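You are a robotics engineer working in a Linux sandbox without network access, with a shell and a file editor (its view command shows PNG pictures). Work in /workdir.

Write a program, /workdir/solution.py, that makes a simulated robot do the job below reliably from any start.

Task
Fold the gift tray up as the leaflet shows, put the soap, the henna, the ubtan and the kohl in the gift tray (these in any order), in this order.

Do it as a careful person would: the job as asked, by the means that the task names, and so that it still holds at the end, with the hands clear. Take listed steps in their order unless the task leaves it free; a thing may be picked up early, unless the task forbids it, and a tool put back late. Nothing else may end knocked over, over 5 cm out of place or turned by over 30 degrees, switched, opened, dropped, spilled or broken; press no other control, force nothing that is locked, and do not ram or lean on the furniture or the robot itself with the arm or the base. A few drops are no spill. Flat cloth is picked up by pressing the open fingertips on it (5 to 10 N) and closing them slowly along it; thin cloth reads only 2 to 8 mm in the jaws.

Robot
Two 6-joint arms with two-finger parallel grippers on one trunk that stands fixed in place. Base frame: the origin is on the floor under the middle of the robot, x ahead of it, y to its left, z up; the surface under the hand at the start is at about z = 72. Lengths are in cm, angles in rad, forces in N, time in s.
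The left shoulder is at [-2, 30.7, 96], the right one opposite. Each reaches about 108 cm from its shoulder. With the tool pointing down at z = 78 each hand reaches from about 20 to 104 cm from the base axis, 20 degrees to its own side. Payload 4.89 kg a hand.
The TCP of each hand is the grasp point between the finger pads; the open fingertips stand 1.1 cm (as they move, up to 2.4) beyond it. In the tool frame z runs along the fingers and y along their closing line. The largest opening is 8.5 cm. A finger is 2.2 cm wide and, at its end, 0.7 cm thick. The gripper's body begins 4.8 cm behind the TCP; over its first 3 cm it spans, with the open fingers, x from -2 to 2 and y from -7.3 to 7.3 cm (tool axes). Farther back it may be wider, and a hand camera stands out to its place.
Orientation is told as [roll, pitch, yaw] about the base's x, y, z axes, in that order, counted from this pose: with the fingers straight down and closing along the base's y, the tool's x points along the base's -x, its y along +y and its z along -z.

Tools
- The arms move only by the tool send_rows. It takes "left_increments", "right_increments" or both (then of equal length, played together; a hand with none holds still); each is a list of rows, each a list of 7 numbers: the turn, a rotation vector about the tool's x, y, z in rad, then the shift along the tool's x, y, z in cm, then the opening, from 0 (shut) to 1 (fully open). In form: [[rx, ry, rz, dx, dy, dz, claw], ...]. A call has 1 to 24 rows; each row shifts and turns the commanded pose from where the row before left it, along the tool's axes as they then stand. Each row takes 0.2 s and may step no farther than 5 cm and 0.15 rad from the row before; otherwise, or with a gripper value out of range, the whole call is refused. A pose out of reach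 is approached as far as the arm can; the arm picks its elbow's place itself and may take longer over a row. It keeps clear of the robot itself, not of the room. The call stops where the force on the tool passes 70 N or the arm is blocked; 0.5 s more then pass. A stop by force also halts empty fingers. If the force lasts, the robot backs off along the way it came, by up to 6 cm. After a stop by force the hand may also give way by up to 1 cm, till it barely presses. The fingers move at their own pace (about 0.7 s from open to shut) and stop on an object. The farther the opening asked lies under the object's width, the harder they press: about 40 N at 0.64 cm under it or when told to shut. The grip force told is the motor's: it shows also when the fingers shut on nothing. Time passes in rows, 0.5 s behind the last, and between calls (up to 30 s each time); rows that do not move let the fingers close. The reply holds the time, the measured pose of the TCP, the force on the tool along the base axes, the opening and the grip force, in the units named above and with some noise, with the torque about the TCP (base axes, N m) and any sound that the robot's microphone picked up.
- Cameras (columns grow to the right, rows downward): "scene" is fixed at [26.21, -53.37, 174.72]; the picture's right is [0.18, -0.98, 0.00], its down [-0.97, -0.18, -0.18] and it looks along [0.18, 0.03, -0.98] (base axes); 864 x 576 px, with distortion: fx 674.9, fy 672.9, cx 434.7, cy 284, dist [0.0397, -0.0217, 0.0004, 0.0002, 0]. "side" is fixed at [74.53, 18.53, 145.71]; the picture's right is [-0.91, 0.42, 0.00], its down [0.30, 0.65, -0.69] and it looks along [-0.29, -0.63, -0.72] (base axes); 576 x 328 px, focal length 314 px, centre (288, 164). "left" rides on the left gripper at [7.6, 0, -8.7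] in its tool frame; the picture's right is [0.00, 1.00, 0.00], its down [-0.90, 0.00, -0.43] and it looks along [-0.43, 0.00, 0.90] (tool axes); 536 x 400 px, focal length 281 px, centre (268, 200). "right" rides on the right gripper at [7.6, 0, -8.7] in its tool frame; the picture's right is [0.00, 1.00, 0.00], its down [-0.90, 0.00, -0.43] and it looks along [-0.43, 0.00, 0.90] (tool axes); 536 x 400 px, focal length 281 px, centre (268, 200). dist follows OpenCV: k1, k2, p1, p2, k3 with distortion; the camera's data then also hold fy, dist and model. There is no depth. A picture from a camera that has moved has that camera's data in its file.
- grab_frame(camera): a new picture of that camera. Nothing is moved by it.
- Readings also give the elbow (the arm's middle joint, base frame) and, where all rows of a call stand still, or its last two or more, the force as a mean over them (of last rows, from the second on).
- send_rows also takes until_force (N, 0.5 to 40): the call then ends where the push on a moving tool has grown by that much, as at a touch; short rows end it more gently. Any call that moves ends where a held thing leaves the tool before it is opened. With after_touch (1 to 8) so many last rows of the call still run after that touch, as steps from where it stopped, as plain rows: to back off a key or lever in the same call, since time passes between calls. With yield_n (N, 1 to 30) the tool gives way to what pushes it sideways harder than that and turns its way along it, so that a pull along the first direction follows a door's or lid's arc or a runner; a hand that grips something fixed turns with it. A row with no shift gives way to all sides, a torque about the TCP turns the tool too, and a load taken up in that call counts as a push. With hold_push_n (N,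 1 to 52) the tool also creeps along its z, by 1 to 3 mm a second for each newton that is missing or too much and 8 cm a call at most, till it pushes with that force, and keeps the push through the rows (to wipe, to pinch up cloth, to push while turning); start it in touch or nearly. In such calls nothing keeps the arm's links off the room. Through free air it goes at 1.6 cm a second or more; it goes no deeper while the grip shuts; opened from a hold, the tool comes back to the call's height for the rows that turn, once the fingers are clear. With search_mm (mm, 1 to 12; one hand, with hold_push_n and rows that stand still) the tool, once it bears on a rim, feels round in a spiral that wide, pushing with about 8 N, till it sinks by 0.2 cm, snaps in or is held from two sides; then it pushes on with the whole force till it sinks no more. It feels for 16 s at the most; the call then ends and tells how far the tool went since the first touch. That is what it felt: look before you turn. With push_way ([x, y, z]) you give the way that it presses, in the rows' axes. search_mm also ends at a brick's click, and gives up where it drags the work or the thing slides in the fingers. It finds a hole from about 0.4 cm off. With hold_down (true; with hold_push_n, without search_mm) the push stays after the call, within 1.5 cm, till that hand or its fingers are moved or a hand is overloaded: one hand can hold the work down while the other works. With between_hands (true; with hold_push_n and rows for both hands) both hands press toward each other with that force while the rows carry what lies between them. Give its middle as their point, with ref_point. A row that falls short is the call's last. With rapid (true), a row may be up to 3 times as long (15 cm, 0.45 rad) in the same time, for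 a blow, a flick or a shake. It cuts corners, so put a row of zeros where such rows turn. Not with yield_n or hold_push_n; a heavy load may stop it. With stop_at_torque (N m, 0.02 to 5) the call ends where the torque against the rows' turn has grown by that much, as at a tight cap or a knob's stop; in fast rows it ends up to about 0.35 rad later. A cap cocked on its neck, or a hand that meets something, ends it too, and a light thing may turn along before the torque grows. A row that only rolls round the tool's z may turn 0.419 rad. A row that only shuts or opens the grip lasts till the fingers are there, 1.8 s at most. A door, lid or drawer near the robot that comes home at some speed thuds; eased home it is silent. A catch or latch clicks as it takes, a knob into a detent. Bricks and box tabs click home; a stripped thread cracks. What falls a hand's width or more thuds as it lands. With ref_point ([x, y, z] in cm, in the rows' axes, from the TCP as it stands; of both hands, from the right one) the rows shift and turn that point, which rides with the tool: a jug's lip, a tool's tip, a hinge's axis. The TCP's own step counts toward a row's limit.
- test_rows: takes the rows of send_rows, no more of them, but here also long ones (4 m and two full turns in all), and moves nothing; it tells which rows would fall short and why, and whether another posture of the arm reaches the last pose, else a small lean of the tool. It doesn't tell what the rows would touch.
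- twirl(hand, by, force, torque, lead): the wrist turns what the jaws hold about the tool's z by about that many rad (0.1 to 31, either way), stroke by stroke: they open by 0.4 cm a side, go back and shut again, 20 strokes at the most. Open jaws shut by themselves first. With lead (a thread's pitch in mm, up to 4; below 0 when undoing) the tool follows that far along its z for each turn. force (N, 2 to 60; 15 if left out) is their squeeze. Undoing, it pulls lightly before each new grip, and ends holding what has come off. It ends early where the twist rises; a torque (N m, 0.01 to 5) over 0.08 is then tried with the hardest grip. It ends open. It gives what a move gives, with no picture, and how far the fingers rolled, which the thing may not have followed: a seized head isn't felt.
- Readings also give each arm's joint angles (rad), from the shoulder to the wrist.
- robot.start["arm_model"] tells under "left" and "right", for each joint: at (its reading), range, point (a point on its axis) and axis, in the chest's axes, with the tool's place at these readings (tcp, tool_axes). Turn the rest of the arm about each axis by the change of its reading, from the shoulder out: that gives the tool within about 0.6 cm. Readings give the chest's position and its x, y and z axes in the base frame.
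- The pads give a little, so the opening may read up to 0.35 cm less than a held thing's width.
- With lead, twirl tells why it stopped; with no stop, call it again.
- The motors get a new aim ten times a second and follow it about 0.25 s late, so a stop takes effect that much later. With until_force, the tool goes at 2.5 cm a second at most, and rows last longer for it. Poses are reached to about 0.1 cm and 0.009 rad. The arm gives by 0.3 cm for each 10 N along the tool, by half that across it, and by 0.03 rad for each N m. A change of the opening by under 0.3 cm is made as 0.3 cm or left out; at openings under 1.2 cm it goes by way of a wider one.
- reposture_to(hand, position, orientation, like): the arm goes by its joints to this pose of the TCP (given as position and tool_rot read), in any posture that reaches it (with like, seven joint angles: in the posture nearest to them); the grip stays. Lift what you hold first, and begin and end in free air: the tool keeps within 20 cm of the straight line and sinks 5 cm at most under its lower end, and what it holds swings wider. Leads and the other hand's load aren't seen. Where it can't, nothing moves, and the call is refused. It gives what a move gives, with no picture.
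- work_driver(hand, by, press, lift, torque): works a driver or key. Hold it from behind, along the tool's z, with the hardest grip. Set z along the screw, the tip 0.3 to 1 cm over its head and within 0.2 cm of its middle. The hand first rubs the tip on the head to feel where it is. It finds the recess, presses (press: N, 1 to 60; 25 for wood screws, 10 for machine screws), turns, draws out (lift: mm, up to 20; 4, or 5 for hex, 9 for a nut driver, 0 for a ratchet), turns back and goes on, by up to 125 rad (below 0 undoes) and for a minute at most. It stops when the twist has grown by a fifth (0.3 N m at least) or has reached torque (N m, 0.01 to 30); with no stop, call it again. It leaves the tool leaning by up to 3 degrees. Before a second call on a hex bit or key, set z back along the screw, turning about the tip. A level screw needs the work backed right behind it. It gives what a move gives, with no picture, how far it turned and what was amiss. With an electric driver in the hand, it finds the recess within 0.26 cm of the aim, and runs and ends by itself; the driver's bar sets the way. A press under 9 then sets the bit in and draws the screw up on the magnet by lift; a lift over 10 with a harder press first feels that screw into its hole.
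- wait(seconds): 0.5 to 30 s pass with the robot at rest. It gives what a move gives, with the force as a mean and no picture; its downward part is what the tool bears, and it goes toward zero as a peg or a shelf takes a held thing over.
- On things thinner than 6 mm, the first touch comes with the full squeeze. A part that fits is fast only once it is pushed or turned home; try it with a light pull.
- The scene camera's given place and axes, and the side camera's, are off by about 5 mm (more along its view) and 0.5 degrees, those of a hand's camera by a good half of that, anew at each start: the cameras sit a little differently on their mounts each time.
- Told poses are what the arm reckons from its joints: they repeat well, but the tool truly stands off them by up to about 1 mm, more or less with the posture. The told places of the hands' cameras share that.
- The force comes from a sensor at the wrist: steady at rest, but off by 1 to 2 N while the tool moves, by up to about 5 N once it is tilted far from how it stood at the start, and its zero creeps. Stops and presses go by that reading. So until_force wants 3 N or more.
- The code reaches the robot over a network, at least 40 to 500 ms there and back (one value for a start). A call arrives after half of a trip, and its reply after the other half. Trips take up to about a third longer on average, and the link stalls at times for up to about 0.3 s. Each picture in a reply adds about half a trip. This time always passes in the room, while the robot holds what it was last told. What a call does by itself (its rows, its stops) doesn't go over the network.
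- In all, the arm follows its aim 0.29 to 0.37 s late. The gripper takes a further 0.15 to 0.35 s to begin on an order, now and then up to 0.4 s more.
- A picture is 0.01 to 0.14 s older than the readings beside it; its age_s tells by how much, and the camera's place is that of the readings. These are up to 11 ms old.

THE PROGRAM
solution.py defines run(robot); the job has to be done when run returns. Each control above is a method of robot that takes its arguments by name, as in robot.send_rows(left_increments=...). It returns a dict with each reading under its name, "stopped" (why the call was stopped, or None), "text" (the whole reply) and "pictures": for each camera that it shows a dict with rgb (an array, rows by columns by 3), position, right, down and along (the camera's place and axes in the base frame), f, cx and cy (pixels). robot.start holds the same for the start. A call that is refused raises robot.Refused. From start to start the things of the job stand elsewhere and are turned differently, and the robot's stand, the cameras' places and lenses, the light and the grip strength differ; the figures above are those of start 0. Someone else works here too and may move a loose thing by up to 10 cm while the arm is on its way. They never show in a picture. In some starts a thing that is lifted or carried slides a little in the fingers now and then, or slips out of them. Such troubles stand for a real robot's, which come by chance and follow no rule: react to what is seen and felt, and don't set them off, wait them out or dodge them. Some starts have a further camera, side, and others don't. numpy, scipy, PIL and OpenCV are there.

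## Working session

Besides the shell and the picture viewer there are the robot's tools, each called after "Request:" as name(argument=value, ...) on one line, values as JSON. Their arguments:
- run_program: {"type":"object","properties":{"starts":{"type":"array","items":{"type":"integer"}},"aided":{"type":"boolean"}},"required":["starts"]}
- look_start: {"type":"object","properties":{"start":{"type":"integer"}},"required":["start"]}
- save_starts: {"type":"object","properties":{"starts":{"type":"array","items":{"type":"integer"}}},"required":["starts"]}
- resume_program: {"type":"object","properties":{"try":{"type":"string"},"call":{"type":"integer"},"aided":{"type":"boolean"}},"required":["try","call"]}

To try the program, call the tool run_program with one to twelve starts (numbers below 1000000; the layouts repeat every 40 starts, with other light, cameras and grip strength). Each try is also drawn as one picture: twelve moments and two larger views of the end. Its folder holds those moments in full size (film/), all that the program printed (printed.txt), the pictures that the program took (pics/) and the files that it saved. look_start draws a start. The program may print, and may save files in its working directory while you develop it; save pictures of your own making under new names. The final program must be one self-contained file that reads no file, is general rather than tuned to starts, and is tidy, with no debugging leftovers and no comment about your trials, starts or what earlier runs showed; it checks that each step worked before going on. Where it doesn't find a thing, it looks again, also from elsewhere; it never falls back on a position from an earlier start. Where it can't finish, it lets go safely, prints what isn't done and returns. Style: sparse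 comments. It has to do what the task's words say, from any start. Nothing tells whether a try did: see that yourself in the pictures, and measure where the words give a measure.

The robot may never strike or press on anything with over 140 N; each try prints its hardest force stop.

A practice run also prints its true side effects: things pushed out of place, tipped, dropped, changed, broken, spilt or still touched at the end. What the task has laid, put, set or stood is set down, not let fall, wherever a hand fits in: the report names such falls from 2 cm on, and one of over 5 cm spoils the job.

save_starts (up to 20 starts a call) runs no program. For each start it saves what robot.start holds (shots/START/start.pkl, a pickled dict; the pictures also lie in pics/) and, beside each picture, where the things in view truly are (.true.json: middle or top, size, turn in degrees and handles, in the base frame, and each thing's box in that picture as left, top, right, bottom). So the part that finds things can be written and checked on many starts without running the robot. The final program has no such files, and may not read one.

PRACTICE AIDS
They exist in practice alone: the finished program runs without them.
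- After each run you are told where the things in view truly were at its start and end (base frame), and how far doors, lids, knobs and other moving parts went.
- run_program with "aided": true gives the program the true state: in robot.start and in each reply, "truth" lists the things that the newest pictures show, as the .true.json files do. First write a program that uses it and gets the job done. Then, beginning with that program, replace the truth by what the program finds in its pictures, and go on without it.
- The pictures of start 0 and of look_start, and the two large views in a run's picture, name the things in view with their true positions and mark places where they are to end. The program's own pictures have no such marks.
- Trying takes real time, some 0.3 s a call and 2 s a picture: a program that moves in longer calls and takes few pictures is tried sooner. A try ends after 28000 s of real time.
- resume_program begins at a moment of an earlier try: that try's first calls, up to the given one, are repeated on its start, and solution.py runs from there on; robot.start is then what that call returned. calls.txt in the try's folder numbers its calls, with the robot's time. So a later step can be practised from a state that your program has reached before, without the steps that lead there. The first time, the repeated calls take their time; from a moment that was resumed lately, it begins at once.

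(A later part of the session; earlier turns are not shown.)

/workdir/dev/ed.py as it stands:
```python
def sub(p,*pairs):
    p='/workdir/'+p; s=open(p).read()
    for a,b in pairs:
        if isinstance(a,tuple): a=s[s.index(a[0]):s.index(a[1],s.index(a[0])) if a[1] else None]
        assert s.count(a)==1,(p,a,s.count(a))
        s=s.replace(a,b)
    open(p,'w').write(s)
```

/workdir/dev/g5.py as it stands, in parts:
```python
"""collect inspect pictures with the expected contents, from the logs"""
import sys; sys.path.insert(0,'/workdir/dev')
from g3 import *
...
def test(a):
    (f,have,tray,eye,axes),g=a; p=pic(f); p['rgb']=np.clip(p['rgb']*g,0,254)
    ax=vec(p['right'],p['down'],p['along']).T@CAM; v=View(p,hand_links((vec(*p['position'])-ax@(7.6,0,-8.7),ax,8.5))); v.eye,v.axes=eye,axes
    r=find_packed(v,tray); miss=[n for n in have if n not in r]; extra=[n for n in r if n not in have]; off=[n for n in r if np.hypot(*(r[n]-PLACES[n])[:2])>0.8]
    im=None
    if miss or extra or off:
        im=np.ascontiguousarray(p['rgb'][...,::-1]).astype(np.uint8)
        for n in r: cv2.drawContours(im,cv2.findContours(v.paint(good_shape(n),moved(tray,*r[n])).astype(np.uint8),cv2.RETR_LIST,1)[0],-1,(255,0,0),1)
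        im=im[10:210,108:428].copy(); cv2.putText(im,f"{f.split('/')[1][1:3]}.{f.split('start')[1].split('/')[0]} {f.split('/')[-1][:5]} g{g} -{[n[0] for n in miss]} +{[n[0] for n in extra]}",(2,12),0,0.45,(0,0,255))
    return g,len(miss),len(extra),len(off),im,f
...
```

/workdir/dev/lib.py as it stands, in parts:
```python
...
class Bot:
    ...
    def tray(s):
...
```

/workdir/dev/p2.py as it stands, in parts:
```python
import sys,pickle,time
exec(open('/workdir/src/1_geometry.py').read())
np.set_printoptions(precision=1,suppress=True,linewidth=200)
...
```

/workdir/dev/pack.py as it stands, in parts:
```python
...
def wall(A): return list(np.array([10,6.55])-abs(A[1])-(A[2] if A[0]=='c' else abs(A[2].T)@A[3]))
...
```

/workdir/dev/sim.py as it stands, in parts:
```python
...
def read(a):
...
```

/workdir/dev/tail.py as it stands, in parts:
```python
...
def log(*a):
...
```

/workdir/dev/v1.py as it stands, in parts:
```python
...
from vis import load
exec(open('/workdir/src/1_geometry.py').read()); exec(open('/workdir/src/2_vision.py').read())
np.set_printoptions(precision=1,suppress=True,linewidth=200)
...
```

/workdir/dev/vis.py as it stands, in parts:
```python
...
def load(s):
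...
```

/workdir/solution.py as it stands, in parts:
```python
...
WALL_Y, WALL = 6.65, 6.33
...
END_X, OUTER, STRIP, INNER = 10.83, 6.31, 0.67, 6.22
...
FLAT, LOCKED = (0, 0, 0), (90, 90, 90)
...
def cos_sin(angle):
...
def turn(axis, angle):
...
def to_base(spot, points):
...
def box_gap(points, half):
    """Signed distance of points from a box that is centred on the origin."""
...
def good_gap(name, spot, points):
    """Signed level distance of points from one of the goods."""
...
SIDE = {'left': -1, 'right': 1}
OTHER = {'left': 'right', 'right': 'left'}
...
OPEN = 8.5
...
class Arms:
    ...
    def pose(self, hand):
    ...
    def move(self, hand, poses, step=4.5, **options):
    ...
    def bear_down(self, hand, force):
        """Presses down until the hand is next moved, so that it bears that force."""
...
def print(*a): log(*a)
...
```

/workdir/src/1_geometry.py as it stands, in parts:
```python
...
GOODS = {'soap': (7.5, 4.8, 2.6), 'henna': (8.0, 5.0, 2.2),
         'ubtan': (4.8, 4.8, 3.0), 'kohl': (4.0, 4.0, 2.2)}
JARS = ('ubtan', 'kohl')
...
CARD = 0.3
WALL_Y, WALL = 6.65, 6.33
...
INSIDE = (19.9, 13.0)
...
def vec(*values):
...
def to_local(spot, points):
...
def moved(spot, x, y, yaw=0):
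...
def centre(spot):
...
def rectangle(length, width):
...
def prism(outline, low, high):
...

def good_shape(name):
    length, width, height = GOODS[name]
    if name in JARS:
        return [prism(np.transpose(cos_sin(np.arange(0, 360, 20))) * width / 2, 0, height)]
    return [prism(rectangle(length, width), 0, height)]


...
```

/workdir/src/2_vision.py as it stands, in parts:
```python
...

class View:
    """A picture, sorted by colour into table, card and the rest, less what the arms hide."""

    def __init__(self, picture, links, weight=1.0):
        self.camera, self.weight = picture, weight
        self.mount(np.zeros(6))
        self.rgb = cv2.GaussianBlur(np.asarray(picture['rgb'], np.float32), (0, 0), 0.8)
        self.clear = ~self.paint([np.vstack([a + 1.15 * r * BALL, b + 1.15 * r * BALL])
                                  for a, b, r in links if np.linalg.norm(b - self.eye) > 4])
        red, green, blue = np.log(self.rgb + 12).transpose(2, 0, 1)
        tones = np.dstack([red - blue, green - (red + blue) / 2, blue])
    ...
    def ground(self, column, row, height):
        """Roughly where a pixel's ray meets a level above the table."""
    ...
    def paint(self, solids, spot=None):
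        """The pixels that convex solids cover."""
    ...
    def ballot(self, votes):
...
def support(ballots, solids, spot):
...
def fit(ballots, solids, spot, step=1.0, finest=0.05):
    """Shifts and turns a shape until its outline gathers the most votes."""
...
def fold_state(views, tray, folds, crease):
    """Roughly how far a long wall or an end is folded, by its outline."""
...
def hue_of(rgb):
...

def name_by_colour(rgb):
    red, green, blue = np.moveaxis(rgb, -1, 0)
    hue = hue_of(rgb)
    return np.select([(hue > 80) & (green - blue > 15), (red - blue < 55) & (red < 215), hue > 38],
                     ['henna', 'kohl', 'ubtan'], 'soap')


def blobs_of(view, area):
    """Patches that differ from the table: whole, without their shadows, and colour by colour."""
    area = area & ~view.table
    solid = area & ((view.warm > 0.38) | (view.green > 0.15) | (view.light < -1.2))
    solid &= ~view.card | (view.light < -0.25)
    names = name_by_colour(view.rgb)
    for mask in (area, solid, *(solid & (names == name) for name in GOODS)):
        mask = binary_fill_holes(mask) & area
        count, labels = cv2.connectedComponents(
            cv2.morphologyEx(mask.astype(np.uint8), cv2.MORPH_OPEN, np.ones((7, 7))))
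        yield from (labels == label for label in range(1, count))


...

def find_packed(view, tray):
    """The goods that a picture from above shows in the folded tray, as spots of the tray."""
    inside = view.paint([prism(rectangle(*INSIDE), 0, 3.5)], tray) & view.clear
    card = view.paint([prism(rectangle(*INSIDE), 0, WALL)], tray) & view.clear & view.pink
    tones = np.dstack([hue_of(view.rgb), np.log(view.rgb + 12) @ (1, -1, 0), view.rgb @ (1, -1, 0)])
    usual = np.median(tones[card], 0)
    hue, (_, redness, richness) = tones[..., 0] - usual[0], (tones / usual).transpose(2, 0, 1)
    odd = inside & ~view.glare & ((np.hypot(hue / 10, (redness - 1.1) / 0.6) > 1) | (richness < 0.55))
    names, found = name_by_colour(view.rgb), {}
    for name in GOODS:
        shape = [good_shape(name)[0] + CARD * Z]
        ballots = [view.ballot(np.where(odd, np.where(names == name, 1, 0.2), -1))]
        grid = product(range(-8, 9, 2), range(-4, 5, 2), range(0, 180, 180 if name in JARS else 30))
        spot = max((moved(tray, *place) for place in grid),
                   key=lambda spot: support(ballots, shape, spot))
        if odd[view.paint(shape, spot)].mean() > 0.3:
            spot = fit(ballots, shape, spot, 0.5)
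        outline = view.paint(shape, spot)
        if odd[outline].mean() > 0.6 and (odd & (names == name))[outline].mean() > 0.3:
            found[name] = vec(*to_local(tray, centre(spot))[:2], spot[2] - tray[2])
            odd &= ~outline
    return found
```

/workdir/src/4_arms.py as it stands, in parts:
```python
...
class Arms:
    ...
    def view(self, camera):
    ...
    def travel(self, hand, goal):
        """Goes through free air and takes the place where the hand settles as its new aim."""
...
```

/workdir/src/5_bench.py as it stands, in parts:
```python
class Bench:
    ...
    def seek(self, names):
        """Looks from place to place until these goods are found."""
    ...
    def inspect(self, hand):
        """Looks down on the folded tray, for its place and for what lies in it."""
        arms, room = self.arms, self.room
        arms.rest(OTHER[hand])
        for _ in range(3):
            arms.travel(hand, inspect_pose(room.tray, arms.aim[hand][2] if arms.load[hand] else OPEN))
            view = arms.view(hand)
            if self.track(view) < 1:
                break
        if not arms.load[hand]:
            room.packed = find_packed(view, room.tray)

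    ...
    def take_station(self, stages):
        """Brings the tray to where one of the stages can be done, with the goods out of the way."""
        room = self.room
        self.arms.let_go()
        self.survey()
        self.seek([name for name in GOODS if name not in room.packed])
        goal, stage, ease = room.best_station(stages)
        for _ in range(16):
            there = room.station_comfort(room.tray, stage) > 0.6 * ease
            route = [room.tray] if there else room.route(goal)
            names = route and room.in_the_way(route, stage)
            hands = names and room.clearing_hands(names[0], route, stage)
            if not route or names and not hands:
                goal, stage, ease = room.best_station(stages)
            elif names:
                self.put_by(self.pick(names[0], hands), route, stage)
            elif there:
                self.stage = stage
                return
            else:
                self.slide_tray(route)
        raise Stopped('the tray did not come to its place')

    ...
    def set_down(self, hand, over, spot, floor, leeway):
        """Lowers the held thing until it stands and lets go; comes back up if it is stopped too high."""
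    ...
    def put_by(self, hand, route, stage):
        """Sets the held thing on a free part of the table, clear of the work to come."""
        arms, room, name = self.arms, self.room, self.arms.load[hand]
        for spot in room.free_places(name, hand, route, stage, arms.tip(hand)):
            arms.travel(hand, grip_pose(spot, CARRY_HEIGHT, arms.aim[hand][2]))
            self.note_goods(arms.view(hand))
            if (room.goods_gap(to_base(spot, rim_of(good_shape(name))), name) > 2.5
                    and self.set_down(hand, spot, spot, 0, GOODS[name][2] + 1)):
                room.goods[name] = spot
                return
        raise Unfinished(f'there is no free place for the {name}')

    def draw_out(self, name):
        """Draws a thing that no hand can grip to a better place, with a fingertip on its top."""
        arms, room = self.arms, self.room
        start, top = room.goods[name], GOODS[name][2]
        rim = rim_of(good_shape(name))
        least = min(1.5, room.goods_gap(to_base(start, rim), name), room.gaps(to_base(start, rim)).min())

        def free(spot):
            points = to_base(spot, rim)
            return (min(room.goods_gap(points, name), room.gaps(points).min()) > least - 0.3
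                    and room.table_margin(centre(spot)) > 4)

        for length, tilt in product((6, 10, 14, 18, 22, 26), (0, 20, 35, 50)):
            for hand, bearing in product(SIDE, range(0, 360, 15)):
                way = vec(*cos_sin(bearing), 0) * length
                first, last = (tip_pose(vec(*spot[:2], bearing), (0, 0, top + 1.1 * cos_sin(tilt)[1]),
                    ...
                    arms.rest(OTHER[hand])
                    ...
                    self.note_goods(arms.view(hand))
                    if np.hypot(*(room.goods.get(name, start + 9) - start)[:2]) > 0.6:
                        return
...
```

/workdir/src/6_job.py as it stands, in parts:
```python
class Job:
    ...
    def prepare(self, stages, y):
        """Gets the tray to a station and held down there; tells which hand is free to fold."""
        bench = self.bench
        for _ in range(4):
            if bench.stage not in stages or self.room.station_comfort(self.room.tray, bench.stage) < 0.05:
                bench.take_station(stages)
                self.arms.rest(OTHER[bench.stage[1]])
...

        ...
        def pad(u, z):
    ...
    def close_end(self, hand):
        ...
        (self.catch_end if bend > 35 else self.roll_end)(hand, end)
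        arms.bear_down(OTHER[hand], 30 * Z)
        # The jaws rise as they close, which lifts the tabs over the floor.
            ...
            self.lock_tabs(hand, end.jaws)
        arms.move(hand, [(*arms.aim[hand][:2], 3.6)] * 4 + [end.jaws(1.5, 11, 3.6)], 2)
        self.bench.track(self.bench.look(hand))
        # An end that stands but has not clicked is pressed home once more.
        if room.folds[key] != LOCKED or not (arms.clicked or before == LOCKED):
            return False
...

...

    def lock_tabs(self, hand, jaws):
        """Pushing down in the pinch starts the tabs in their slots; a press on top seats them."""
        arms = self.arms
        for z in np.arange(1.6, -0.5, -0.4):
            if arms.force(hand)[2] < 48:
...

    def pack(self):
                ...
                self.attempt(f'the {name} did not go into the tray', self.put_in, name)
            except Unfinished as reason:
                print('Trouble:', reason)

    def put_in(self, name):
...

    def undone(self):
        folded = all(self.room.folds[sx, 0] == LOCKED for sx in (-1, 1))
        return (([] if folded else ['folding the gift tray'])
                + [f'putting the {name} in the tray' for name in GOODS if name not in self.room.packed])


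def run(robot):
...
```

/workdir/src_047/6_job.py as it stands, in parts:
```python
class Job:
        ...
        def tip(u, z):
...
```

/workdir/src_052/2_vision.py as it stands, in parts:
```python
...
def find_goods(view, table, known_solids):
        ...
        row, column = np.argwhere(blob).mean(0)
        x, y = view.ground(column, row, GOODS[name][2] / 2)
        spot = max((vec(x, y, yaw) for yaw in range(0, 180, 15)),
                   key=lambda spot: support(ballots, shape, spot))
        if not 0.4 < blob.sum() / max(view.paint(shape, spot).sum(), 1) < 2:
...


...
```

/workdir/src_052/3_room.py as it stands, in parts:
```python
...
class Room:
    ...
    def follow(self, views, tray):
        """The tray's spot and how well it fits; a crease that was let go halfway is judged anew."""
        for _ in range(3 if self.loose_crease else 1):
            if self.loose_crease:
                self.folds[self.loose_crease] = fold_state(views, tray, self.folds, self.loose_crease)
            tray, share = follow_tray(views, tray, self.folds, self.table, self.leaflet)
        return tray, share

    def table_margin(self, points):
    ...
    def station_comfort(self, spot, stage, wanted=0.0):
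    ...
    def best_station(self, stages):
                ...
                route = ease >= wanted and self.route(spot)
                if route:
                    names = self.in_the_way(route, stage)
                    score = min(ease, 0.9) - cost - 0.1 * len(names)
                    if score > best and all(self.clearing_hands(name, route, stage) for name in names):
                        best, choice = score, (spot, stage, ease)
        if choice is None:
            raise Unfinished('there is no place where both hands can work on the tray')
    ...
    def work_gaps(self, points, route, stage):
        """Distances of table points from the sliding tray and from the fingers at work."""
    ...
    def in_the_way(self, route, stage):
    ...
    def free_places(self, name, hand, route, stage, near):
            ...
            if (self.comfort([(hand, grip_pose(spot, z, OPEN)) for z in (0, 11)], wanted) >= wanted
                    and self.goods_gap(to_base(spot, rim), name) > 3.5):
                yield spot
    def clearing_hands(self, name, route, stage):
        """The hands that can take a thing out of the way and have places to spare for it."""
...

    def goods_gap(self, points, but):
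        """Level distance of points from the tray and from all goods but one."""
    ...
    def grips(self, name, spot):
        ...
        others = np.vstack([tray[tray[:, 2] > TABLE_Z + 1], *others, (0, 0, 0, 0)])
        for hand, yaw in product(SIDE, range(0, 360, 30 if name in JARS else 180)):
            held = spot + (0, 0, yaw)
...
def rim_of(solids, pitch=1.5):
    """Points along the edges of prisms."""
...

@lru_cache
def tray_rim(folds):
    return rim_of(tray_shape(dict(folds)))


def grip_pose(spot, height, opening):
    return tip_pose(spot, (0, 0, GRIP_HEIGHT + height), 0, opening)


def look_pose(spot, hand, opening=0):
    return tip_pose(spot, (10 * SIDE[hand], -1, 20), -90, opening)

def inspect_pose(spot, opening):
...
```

View /tmp/f.png

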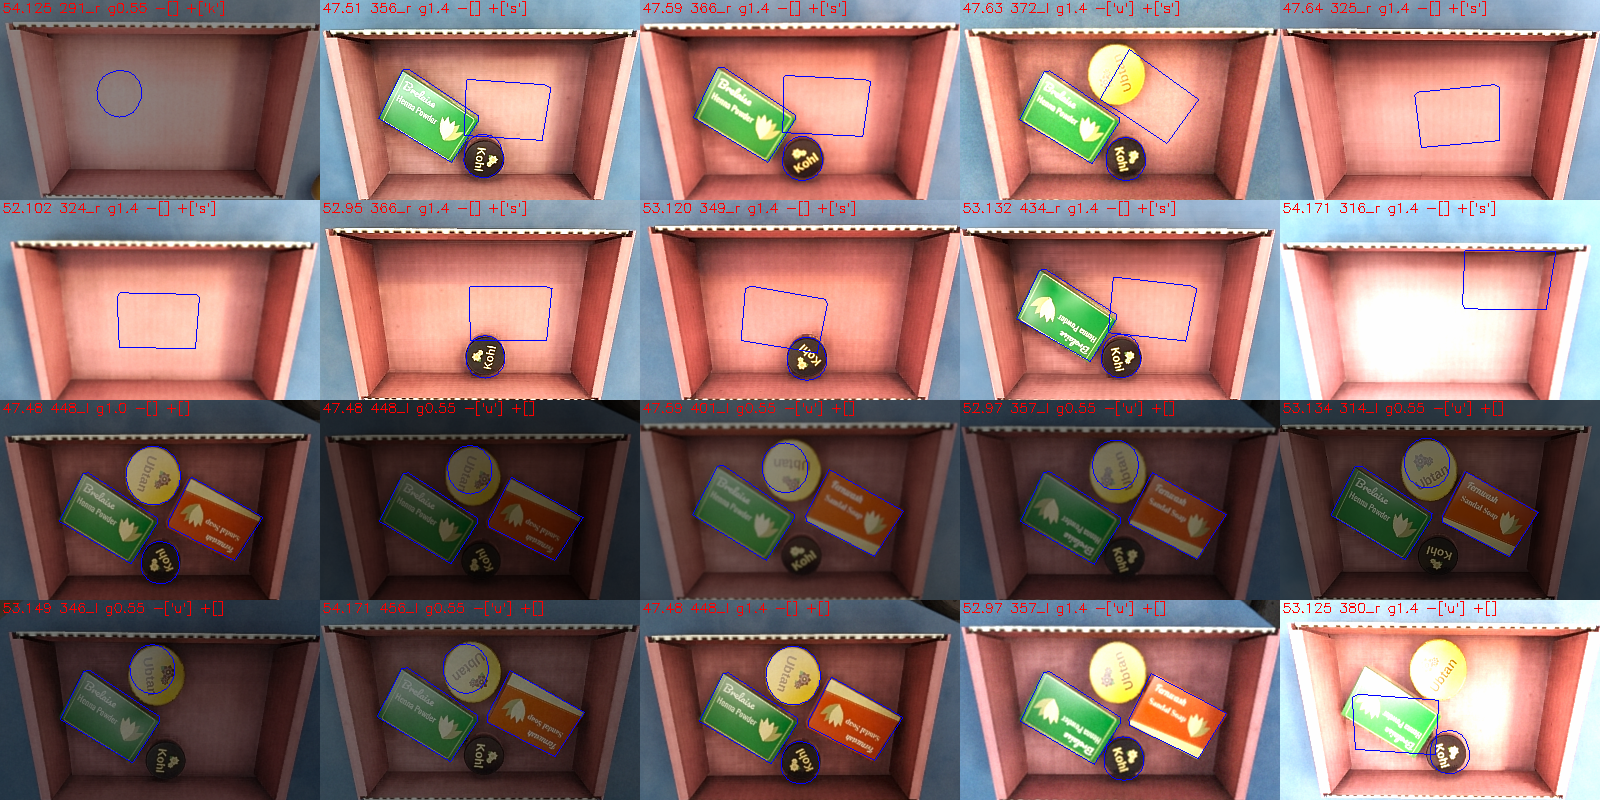

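```bash
cd /workdir && cat > /tmp/e.py <<'EOF'
import sys; sys.path.insert(0,'/workdir/dev')
from ed import sub
sub('src/2_vision.py',
(("def name_by_colour(","def blobs_of("),'''def name_by_colour(rgb, dark=215):
    red, green, blue = np.moveaxis(rgb, -1, 0) / dark
    hue = hue_of(rgb)
    tests = (hue > 80) & (green - blue > 0.07), (red - blue < 0.26) & (red < 1), hue > 38
    return np.select(tests, ['henna', 'kohl', 'ubtan'], 'soap')


'''),
(("def find_packed(",None),'''def find_packed(view, tray, names):
    """Which of these goods a picture from above shows in the folded tray, as spots of the tray."""
    inside = view.paint([prism(rectangle(*INSIDE), 0, 3.5)], tray) & view.clear
    card = view.paint([prism(rectangle(*INSIDE), 0, WALL)], tray) & view.clear & view.pink
    red, green = view.rgb[..., 0], view.rgb[..., 1]
    tones = np.dstack([hue_of(view.rgb), np.log((red + 12) / (green + 12)), red - green])
    usual = np.median(tones[card], 0)
    hue, (_, redness, richness) = tones[..., 0] - usual[0], (tones / usual).transpose(2, 0, 1)
    colours = name_by_colour(view.rgb, np.percentile(red[card], 60))
    odd = (np.hypot(hue / 10, (redness - 1.1) / 0.6) > 1) | (richness < 0.55)
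    odd &= inside & (~view.glare | (green - view.rgb[..., 2] > 15))
    colours[(colours == 'soap') & (richness < 1)] = ''
    found = {}
    for name in names:
        shape, own = [good_shape(name)[0] + CARD * Z], odd & (colours == name)
        ballots = [view.ballot(np.where(own, 1, np.where(odd, 0.2, -1)))]
        yaws = range(0, 180, 180 if name in JARS else 30)
        spots = [moved(tray, *place) for place in product(range(-8, 9, 2), range(-4, 5, 2), yaws)]
        spot = max(spots, key=lambda spot: support(ballots, shape, spot))
        if odd[view.paint(shape, spot)].mean() > 0.3:
            spot = fit(ballots, shape, spot, 0.5)
        outline = view.paint(shape, spot)
        if odd[outline].mean() > 0.6 and own[outline].mean() > 0.3:
            found[name] = vec(*to_local(tray, centre(spot))[:2], spot[2] - tray[2])
            odd &= ~outline
    return found
'''))
sub('src/5_bench.py',("find_packed(view, room.tray)","find_packed(view, room.tray, self.missing(room.goods))"),
("self.seek([name for name in GOODS if name not in room.packed])","self.seek(self.missing(room.packed))"))
s=open('/workdir/src/5_bench.py').read().replace('self.missing(','goods_but(');open('/workdir/src/5_bench.py','w').write(s)
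sub('src/1_geometry.py',("def good_shape(","""def goods_but(names):
    return [name for name in GOODS if name not in names]


def good_shape("""))
sub('src/6_job.py',("for name in GOODS if name not in self.room.packed])","for name in goods_but(self.room.packed)])"))
sub('dev/g5.py',("find_packed(v,tray)","find_packed(v,tray,GOODS)"))
EOF
python /tmp/e.py; tail -c 200 src/2_vision.py | cat -A | tail -4;  head -c 60 src/3_room.py | cat -A; timeout 575 python dev/g5.py 1 1 0.55 1.4
```

```text
        if odd[outline].mean() > 0.6 and own[outline].mean() > 0.3:$
            found[name] = vec(*to_local(tray, centre(spot))[:2], spot[2] - tray[2])$
            odd &= ~outline$
    return found$
PACKING = 'pack', 'right'$
$
$
class Room:$
    """Where everyth221
1.0 miss, extra, off [0 0 3] of 221
0.55 miss, extra, off [0 0 3] of 221
1.4 miss, extra, off [15  3 28] of 221
```

View /tmp/f.png

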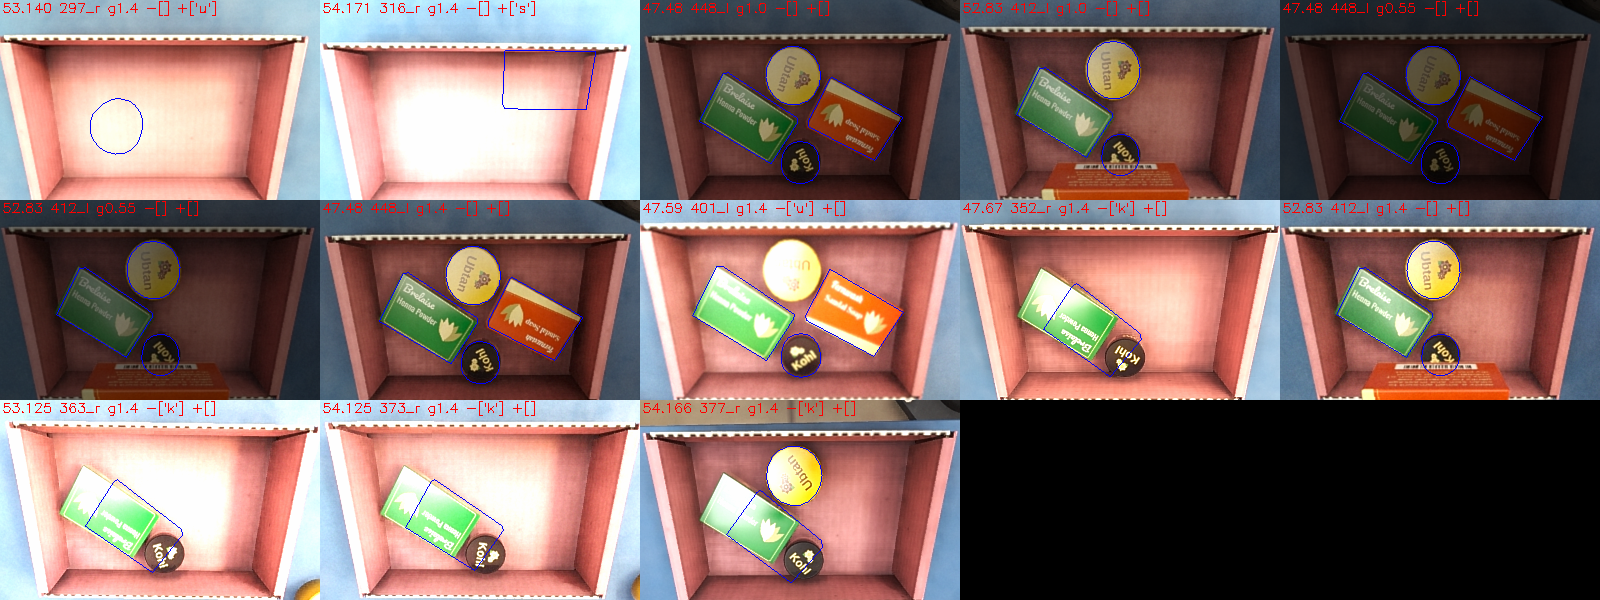

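```bash
cd /workdir && cat > /tmp/e.py <<'EOF'
import sys; sys.path.insert(0,'/workdir/dev')
from ed import sub
sub('src/2_vision.py',
("np.where(own, 1, np.where(odd, 0.2, -1))","np.select([own, odd, view.glare], [1, 0.2, 0], -1)"),
("if odd[outline].mean() > 0.6 and","if (odd | view.glare)[outline].mean() > 0.6 and"))
EOF
python /tmp/e.py; timeout 400 python dev/g5.py 1 1.4; awk '$1>=205 && $1<=262' runs/054_start187/moves.txt | grep -v "travel\|bear_down" | sed 's/  */ /g; s/\[ /[/g; s/ \]/]/g' | cut -c1-130; grep -v measure runs/054_start187/log.txt | awk -F'[[ ]' '$2>190 && $2<275' | cut -c1-150
```

```text
221
1.4 miss, extra, off [ 2  3 15] of 221
208 prise 1422 l tip [-20.68 0.05 1.04] F [0.2 0. -0.1] w 8.52 0.1 oF [-1. 1. 47.] 
209 prise 1423 l tip [-20.61 0.06 0.17] F [-0.1 0.2 0.4] w 8.52 0.5 oF [-0. 1. 47.] stopped in row 8 (left hand): the force on the
210 prise 1430 l tip [-19.62 0.02 0.12] F [-4. 1.5 3.7] w 8.57 0.0 oF [-1. 1. 47.] 
211 prise 1430 l tip [-19.59 0.02 0.09] F [-14.9 0.8 3.3] w 8.57 0.9 oF [-0. 1. 47.] 
212 prise 1440 l tip [-17.8 0.04 5.37] F [-4.8 -0.3 1.2] w 8.52 0.8 oF [0. 1. 47.] 
214 prise 1443 l tip [-20.61 -0.03 2.93] F [0.6 -0.5 0.] w 8.52 0.0 oF [0. 1. 47.] 
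215 prise 1445 l tip [-20.69 0.01 7.86] F [0.1 -0.2 -0.5] w 8.52 0.1 oF [0. 1. 47.] 
217 roll_end 1522 l tip [-25.9 -0.04 0.2] F [0. -0.3 0.1] w 0.0 18.9 oF [-0. 1. 47.] 
218 roll_end 1523 l tip [-11.98 0.03 10.73] F [-1.1 -0. 1.1] w 0.0 14.4 oF [3. -1. 47.] 
219 roll_end 1524 l tip [-7.8 0.04 7.18] F [0.3 -0.5 2.6] w 0.0 14.2 oF [3. -1. 48.] 
220 roll_end 1525 l tip [-8.98 0.08 5.69] F [-1.4 0.3 3.5] w 5.88 2.0 oF [3. -1. 47.] 
221 roll_end 1525 l tip [-8.97 0.08 5.68] F [-1.5 0.3 3.1] w 5.88 2.4 oF [3. -1. 47.] 
225 close_end 1504 l tip [-9.75 0.02 2.19] F [-8.9 -0.5 3.1] w 2.45 8.3 oF [-1. 2. 30.] stopped in row 24 (left hand): the held th
226 close_end 1504 l tip [-10.29 -0.01 2.83] F [2.9 -1.1 -5.9] w 1.45 15.4 oF [-0. -1. 28.] 
227 close_end 1509 l tip [-10.37 0.02 10.88] F [0.2 -0.1 -0.6] w 3.6 0.0 oF [-1. 0. 28.] 
230 lift 948 r tip [4.2 -0.08 9.42] F [-0.1 0.2 0.] w 0.0 17.5 oF [-0. 0. -1.] 
232 hold 1151 r tip [3.97 -0. 1.03] F [0.3 0.4 0.7] w 0.0 17.1 oF [-0. 0. -0.] 
237 lift 948 r tip [4.06 -0.37 8.86] F [-0.5 -0.1 0.2] w 0.0 18.0 oF [-0. 0. -0.] 
248 hold 1151 r tip [3.92 -0.06 0.96] F [-0.3 -0.2 0.7] w 0.0 19.6 oF [0. 0. 0.] 
254 catch_end 1533 l tip [-18.45 -0.07 0.46] F [0. 0. 0.] w 0.0 19.3 oF [-0. 1. 45.] 
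255 catch_end 1534 l tip [-11.92 -0.02 5.04] F [-1.3 -0.1 -0.7] w 0.0 18.5 oF [-1. 1. 44.] 
257 catch_end 1536 l tip [-20.84 -0.01 14.93] F [-0. 0.1 -0.3] w 0.0 19.4 oF [-0. 1. 44.] 
259 catch_end 1541 l tip [-20.08 0.04 7.32] F [0.1 -0.2 -0.3] w 6.27 0.0 oF [-0. 1. 44.] 
260 catch_end 1542 l tip [-9.12 -0.01 5.91] F [-1.5 0.2 0.2] w 5.44 0.4 oF [-0. 1. 45.] 
261 catch_end 1542 l tip [-8.44 0.03 5.73] F [-1. 0.4 -0.7] w 5.41 0.4 oF [-1. 1. 45.] 
[197 626s]   track moved 0.6 err [-0.1, -0.2, 0.3]
[197 626s] slid to [-15.5, -7.7, -11.0] gain 1.8
[215 680s] prise left True [ 0.07  0.   -0.07]
[229 732s] end left False (90, 90, 90) bw=88 fw=88 lbe=90 liw=86 low=90 lwt=94 rbe=90 riw=101 row=89 rwt=72
[242 760s] station ('mend', 'left') stay ease 1.00 goods ukhs
[268 864s] SOUND heard: click, click
```

```bash
cd /workdir && cat > /tmp/e.py <<'EOF'
import sys; sys.path.insert(0,'/workdir/dev')
from ed import sub
sub('src/6_job.py',
(("        arms.bear_down(OTHER[hand], 30 * Z)","        arms.move(hand, [(*arms.aim[hand][:2], 3.6)] * 4"),
"""        if self.pinch_end(hand, end):
            self.lock_tabs(hand, end)
"""),
(("    def lock_tabs(","        for z in np.arange(1.6"),'''    def pinch_end(self, hand, end):
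        """Squeezes the inner wall against the outer one and tells whether they lie together."""
        arms = self.arms
        arms.bear_down(OTHER[hand], 30 * Z)
        # The jaws rise as they close, which lifts the tabs over the floor.
        way = ((0.3, 5.5, 5), (0.2, 4.5, 4.4), (0.2, 3.2, 3.8), (0.2, 2, 3.3), (0.2, 2.2, 2.6),
               (0.2, 2.45, 2), (0.2, 2.7, 1.4), (0.15, 3.1, 0.8), (-0.2, 3.1, 0))
        for stops in (way, way[2:], way[2:]):
            arms.move(hand, [end.jaws(*stop) for stop in stops for _ in range(5)])
            if arms.pose(hand)[2] < 1.15:
                break
        return 0.7 < arms.pose(hand)[2] < 1.15

    def lock_tabs(self, hand, end):
        """Pushing down in the pinch starts the tabs in their slots; a press on top seats them."""
        arms, jaws = self.arms, end.jaws
        middle = to_local(end.tray, arms.tip(hand))[0]
        end.crease = vec(middle + SIDE[hand] * STRIP / 2, *end.crease[1:])
'''),
("""    except Unfinished as reason:
        print('Trouble:', reason)
    job.bench""","""    except Exception as reason:
        print('Trouble:', reason)
    job.bench"""),
)
EOF
python /tmp/e.py; cat > dev/build.sh <<'EOF'
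#!/bin/bash
cd /workdir; python - "$@" <<'PY'
import sys,glob,ast
s='\n\n\n'.join(open(f).read().strip('\n') for f in sorted(glob.glob('src/*.py')))+'\n'
s+=''.join(open(f'dev/{a}.py').read() for a in sys.argv[1:]); ast.parse(s); open('solution.py','w').write(s)
PY
EOF
dev/build.sh; awk 'length>100{print FILENAME":"FNR": "$0}' src/*.py; python - <<'EOF'
import ast,re,collections
s=open('/workdir/solution.py').read(); t=ast.parse(s); c=collections.Counter(re.findall(r'\w+',s))
for n in ast.walk(t):
    if isinstance(n,(ast.FunctionDef,ast.ClassDef)) and c[n.name]<2: print('unused def',n.name)
    if isinstance(n,ast.alias) and c[n.asname or n.name]<2: print('unused import',n.name)
    if isinstance(n,ast.Attribute) and isinstance(n.ctx,ast.Store) and c[n.attr]<2: print('unused attr',n.attr)
    if isinstance(n,ast.FunctionDef):
        st={x.id for x in ast.walk(n) if isinstance(x,ast.Name) and isinstance(x.ctx,ast.Store)}|{a.arg for a in n.args.args}
        ld={x.id for x in ast.walk(n) if isinstance(x,ast.Name) and isinstance(x.ctx,ast.Load)}
        if st-ld-{'_','self'}: print('unused local',n.name,st-ld)
for n in t.body:
    if isinstance(n,ast.Assign):
        for x in ast.walk(n.targets[0]):
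            if isinstance(x,ast.Name) and c[x.id]<2: print('unused const',x.id)
EOF
```

```text
src/2_vision.py:4: PAD_EDGES = vec(((1.1, 4.45, 0.67), (1.1, 4.9, 0.67), Z), ((0.7, 4.25, 0.88), (-0.7, 4.25, 0.88), Z),
src/2_vision.py:5:                 ((-1.1, 4.31, 0.42), (-1.1, 4.31, -2.38), -Y), ((1.1, 4.43, 0.52), (1.1, 4.43, -2.48), Y),
src/2_vision.py:6:                 ((1.1, 4.97, -1.08), (1.1, 4.97, -2.48), -Y), ((1.1, 4.45, -2.76), (1.1, 4.9, -2.76), Z))
src/2_vision.py:184:     seen = np.concatenate([(~view.table if folded else view.card)[view.paint(shape, tray) & view.clear]
src/2_vision.py:252:         spots = [vec(*view.ground(column, row, GOODS[name][2] / 2), yaw) for yaw in range(0, 180, 15)]
src/3_room.py:20:                 self.folds[self.loose_crease] = fold_state(views, tray, self.folds, self.loose_crease)
src/3_room.py:71:             bodies = [np.vstack([body_of(*each) for each in poses if each[0] == hand]) for hand in SIDE]
src/3_room.py:98:                     if score > best and all(self.clearing_hands(name, route, stage) for name in names):
src/3_room.py:137:                 if self.work_gaps(to_base(spot, rim_of(good_shape(name))), route, stage).min() < 1.5]
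src/3_room.py:141:         places = vec(*[moved(self.table, x, y) for x in range(-56, 53, 3) for y in range(-24, 22, 3)])
src/3_room.py:146:         for wanted, place, yaw in product((0.6, 0.35), places[np.argsort(-merit)], (-90, -45, -135)):
src/3_room.py:165:         gaps = [np.linalg.norm(points[:, None, :2] - to_base(self.tray, self.tray_rim)[:, :2], axis=2).min(),
src/3_room.py:167:         gaps += [good_gap(name, spot, points).min() for name, spot in self.goods.items() if name != but]
src/3_room.py:174:         others = [np.c_[to_base(place, rim), np.zeros(len(rim))] for other, place in self.goods.items()
src/3_room.py:191:         thing, fingers, knuckles = (places[:, None] + rim_of(part, 0.5) @ turn(Z, yaw).T for part in parts)
src/3_room.py:193:         gaps += [good_gap(*other, points) for other in self.packed.items() for points in (thing, fingers)]
src/4_arms.py:102:                 done = np.argmin([np.linalg.norm(aim[0] - self.aim[hand][0]) for aim in aims[:done + 1]])
src/4_arms.py:171:         if all(np.allclose(*pair, 0, near) for *pair, near in zip(goal, self.aim[hand], (0.3, 0.01, 0.05))):
src/5_bench.py:83:         self.arms.travel(hand, look_pose(self.room.tray, hand, OPEN if self.room.loose_crease else 0))
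src/5_bench.py:91:             arms.travel(hand, inspect_pose(room.tray, arms.aim[hand][2] if arms.load[hand] else OPEN))
src/5_bench.py:235:         """Lowers the held thing until it stands and lets go; comes back up if it is stopped too high."""
src/5_bench.py:266:         least = min(1.5, room.goods_gap(to_base(start, rim), name), room.gaps(to_base(start, rim)).min())
src/5_bench.py:276:                 first, last = (tip_pose(vec(*spot[:2], bearing), (0, 0, top + 1.1 * cos_sin(tilt)[1]),
src/6_job.py:33:             if bench.stage not in stages or self.room.station_comfort(self.room.tray, bench.stage) < 0.05:
src/6_job.py:190:         # The inner fingertip rides over the inner wall, while the lower outer one lifts the outer wall.
src/6_job.py:257:         if not bench.set_down(hand, moved(room.tray, *over), moved(room.tray, *place), CARD, leeway):
src/6_job.py:277:     print('Not done: ' + ', '.join(job.undone()) if job.undone() else 'The tray is folded and packed.')
```

```bash
cd /workdir && cat > /tmp/e.py <<'EOF'
import sys; sys.path.insert(0,'/workdir/dev')
from ed import sub
sub('src/2_vision.py',
(("PAD_EDGES = ","\n\nclass View"),"""PAD_EDGES = vec(((1.1, 4.45, 0.67), (1.1, 4.9, 0.67), Z),
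                ((0.7, 4.25, 0.88), (-0.7, 4.25, 0.88), Z),
                ((-1.1, 4.31, 0.42), (-1.1, 4.31, -2.38), -Y),
                ((1.1, 4.43, 0.52), (1.1, 4.43, -2.48), Y),
                ((1.1, 4.97, -1.08), (1.1, 4.97, -2.48), -Y),
                ((1.1, 4.45, -2.76), (1.1, 4.9, -2.76), Z))
"""),
("""    seen = np.concatenate([(~view.table if folded else view.card)[view.paint(shape, tray) & view.clear]
                           for view in views])
""","""    seen = np.concatenate([np.extract(view.paint(shape, tray) & view.clear,
                                      ~view.table if folded else view.card) for view in views])
"""),
("""        spots = [vec(*view.ground(column, row, GOODS[name][2] / 2), yaw) for yaw in range(0, 180, 15)]
""","""        x, y = view.ground(column, row, GOODS[name][2] / 2)
        spots = [vec(x, y, yaw) for yaw in range(0, 180, 15)]
"""),
)
sub('src/3_room.py',
("""        for _ in range(3 if self.loose_crease else 1):
            if self.loose_crease:
                self.folds[self.loose_crease] = fold_state(views, tray, self.folds, self.loose_crease)
""","""        crease = self.loose_crease
        for _ in range(3 if crease else 1):
            if crease:
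                self.folds[crease] = fold_state(views, tray, self.folds, crease)
"""),
("""if each[0] == hand]) for hand in SIDE]""","""if each[0] == hand])
                      for hand in SIDE]"""),
("""                if route:
                    names = self.in_the_way(route, stage)
                    score = min(ease, 0.9) - cost - 0.1 * len(names)
                    if score > best and all(self.clearing_hands(name, route, stage) for name in names):
                        best, choice = score, (spot, stage, ease)
""","""                if not route:
                    continue
                names = self.in_the_way(route, stage)
                score = min(ease, 0.9) - cost - 0.1 * len(names)
                if score > best and all(self.clearing_hands(name, route, stage) for name in names):
                    best, choice = score, (spot, stage, ease)
"""),
("self.work_gaps(to_base(spot, rim_of(good_shape(name))), route","self.work_gaps(good_rim(name, spot), route"),
("""        places = vec(*[moved(self.table, x, y) for x in range(-56, 53, 3) for y in range(-24, 22, 3)])
""","""        grid = product(range(-56, 53, 3), range(-24, 22, 3))
        places = vec(*[moved(self.table, x, y) for x, y in grid])
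"""),
("""        rim = rim_of(good_shape(name))
        for wanted, place, yaw in product((0.6, 0.35), places[np.argsort(-merit)], (-90, -45, -135)):
""","""        places = places[np.argsort(-merit)]
        for wanted, place, yaw in product((0.6, 0.35), places, (-90, -45, -135)):
"""),
("self.goods_gap(to_base(spot, rim), name) > 3.5","self.goods_gap(name, spot) > 3.5"),
(("    def goods_gap(","        for hand, yaw in product(SIDE, range"),'''    def goods_gap(self, name, spot):
        """Level distance of a thing at that spot from the tray and from the other goods."""
        rim = good_rim(name, spot)
        gaps = [good_gap(*other, rim) for other in self.goods.items() if other[0] != name]
        gaps += [cdist(rim[:, :2], to_base(self.tray, self.tray_rim)[:, :2]).min(1),
                 box_gap(to_local(self.tray, rim), (END_X, WALL_Y))]
        return np.min(gaps)

    def grips(self, name, spot):
        """Ways to take a thing from above, best first: comfort, hand and the gripped spot."""
        points = [good_rim(*other) for other in self.goods.items() if other[0] != name]
        points += [to_base(self.tray, self.tray_rim[self.tray_rim[:, 2] > 1]), np.zeros(3)]
        others, found = np.pad(np.vstack(points), ((0, 0), (0, 1))), []
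'''),
("""        thing, fingers, knuckles = (places[:, None] + rim_of(part, 0.5) @ turn(Z, yaw).T for part in parts)
""","""        thing, fingers, knuckles = (places[:, None] + rim_of(part, 0.5) @ turn(Z, yaw).T
                                    for part in parts)
"""),
("""for other in self.packed.items() for points in (thing, fingers)]""","""for other in self.packed.items()
                 for points in (thing, fingers)]"""),
("""@lru_cache
def tray_rim(""","""@lru_cache
def own_rim(name):
    return rim_of(good_shape(name))


def good_rim(name, spot):
    return to_base(spot, own_rim(name))


@lru_cache
def tray_rim("""),
)
sub('src/4_arms.py',
("""                done = np.argmin([np.linalg.norm(aim[0] - self.aim[hand][0]) for aim in aims[:done + 1]])
""","""                done = cdist([aim[0] for aim in aims[:done + 1]], [self.aim[hand][0]]).argmin()
"""),
("""        if all(np.allclose(*pair, 0, near) for *pair, near in zip(goal, self.aim[hand], (0.3, 0.01, 0.05))):
""","""        if all(np.allclose(wanted, now, 0, near)
               for wanted, now, near in zip(goal, self.aim[hand], (0.3, 0.01, 0.05))):
"""),
)
sub('src/5_bench.py',
("""        self.arms.travel(hand, look_pose(self.room.tray, hand, OPEN if self.room.loose_crease else 0))
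""","""        opening = OPEN if self.room.loose_crease else 0
        self.arms.travel(hand, look_pose(self.room.tray, hand, opening))
"""),
("""        for _ in range(3):
            arms.travel(hand, inspect_pose(room.tray, arms.aim[hand][2] if arms.load[hand] else OPEN))
""","""        opening = arms.aim[hand][2] if arms.load[hand] else OPEN
        for _ in range(3):
            arms.travel(hand, inspect_pose(room.tray, opening))
"""),
("Lowers the held thing until it stands and lets go; comes back up if it is stopped too high.","Lowers the held thing until it stands and lets go, unless it is stopped too high."),
("room.goods_gap(to_base(spot, rim_of(good_shape(name))), name) > 2.5","room.goods_gap(name, spot) > 2.5"),
(("        rim = rim_of(good_shape(name))\n        least","        for length, tilt"),"""
        def gap(spot):
            return min(1.5, room.goods_gap(name, spot), room.gaps(good_rim(name, spot)).min())

        def free(spot):
            return gap(spot) > gap(start) - 0.3 and room.table_margin(centre(spot)) > 4

"""),
("""            for hand, bearing in product(SIDE, range(0, 360, 15)):
""","""            point = 0, 0, top + 1.1 * cos_sin(tilt)[1]
            for hand, bearing in product(SIDE, range(0, 360, 15)):
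"""),
("""(0, 0, top + 1.1 * cos_sin(tilt)[1]),
                                        -90, 0, (tilt, 0)) for spot in (start, start + way))""","""point, -90, 0, (tilt, 0))
                               for spot in (start, start + way))"""),
("""                    if np.hypot(*(room.goods.get(name, start + 9) - start)[:2]) > 0.6:""","""                    if name not in room.goods or np.hypot(*(room.goods[name] - start)[:2]) > 0.6:"""),
)
sub('src/6_job.py',
("""        bench = self.bench
        for _ in range(4):
            if bench.stage not in stages or self.room.station_comfort(self.room.tray, bench.stage) < 0.05:
""","""        bench, room = self.bench, self.room
        for _ in range(4):
            if bench.stage not in stages or room.station_comfort(room.tray, bench.stage) < 0.05:
"""),
("# The inner fingertip rides over the inner wall, while the lower outer one lifts the outer wall.","# The inner fingertip rides over the inner wall while the outer one lifts the outer wall."),
("""        if not bench.set_down(hand, moved(room.tray, *over), moved(room.tray, *place), CARD, leeway):
""","""        over, place = moved(room.tray, *over), moved(room.tray, *place)
        if not bench.set_down(hand, over, place, CARD, leeway):
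"""),
("""        if self.pinch_end(hand, end):
""","""        pinched = self.pinch_end(hand, end)
        if pinched:
"""),
("not (arms.clicked or before == LOCKED)","not (arms.clicked or pinched and before == LOCKED)"),
(("    def undone(","\n\ndef run"),"""    def undone(self):
        room = self.room
        folded = room.folds[-1, 0] == room.folds[1, 0] == LOCKED and not room.loose_crease
        return (([] if folded else ['folding the gift tray'])
                + [f'putting the {name} in the tray' for name in goods_but(room.packed)])
"""),
("""    print('Not done: ' + ', '.join(job.undone()) if job.undone() else 'The tray is folded and packed.')""",
"""    undone = ', '.join(job.undone())
    print(f'Not done: {undone}.' if undone else 'The tray is folded and packed.')"""),
)
EOF
python /tmp/e.py; dev/build.sh; awk 'length>100{print FILENAME":"FNR": "$0}' src/*.py; grep -n "goods_gap" src/*.py | cut -c1-130; grep -n "#" solution.py | cut -c1-130; (timeout 560 python dev/sim.py 0 15 > /tmp/a.txt 2>&1 &  timeout 560 python dev/sim.py 15 30 > /tmp/b.txt 2>&1; wait; cat /tmp/a.txt /tmp/b.txt)
```

```text
src/3_room.py:153:                    and self.goods_gap(name, spot) > 3.5):
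src/3_room.py:167:    def goods_gap(self, name, spot):
src/5_bench.py:257:            if (room.goods_gap(name, spot) > 2.5
src/5_bench.py:269:            return min(1.5, room.goods_gap(name, spot), room.gaps(good_rim(name, spot)).min())
27:# Spots in the tray, in an order that leaves room for the fingers and the knuckles.
31:# The blank: where its creases run and how long its panels are.
38:# The angles of an end's three creases.
243:# Edges of an open finger in tool axes: two ends, and the way from the dark to the light side.
655:                # Two fingertips turn the tray only while it slides, so a tight turn zigzags.
960:            # The move goes on where card only slid off the fingers or the other hand was jolted.
1181:        # Bracing toward the wall that is next keeps the tray from giving way to the other hand.
1241:            # The fingertips slip as they turn the tray, so they turn farther than it should.
1426:        # Card keeps only a share of a fold, so one that fell short is bent farther next time.
1438:        # The long flap of an end bows at its inner creases and so grows shorter.
1534:        # An end that stands but has not clicked is pressed home once more.
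1561:        # The inner fingertip rides over the inner wall while the outer one lifts the outer wall.
1572:        # The jaws rise as they close, which lifts the tabs over the floor.
1620:        # It passes the rim nearer to the middle.
1626:        # A thing that finds no way down to the floor in the end rests on the others.
```

```bash
cd /workdir && cp -r src src_055 && dev/build.sh tail
```

```text
(no output)
```

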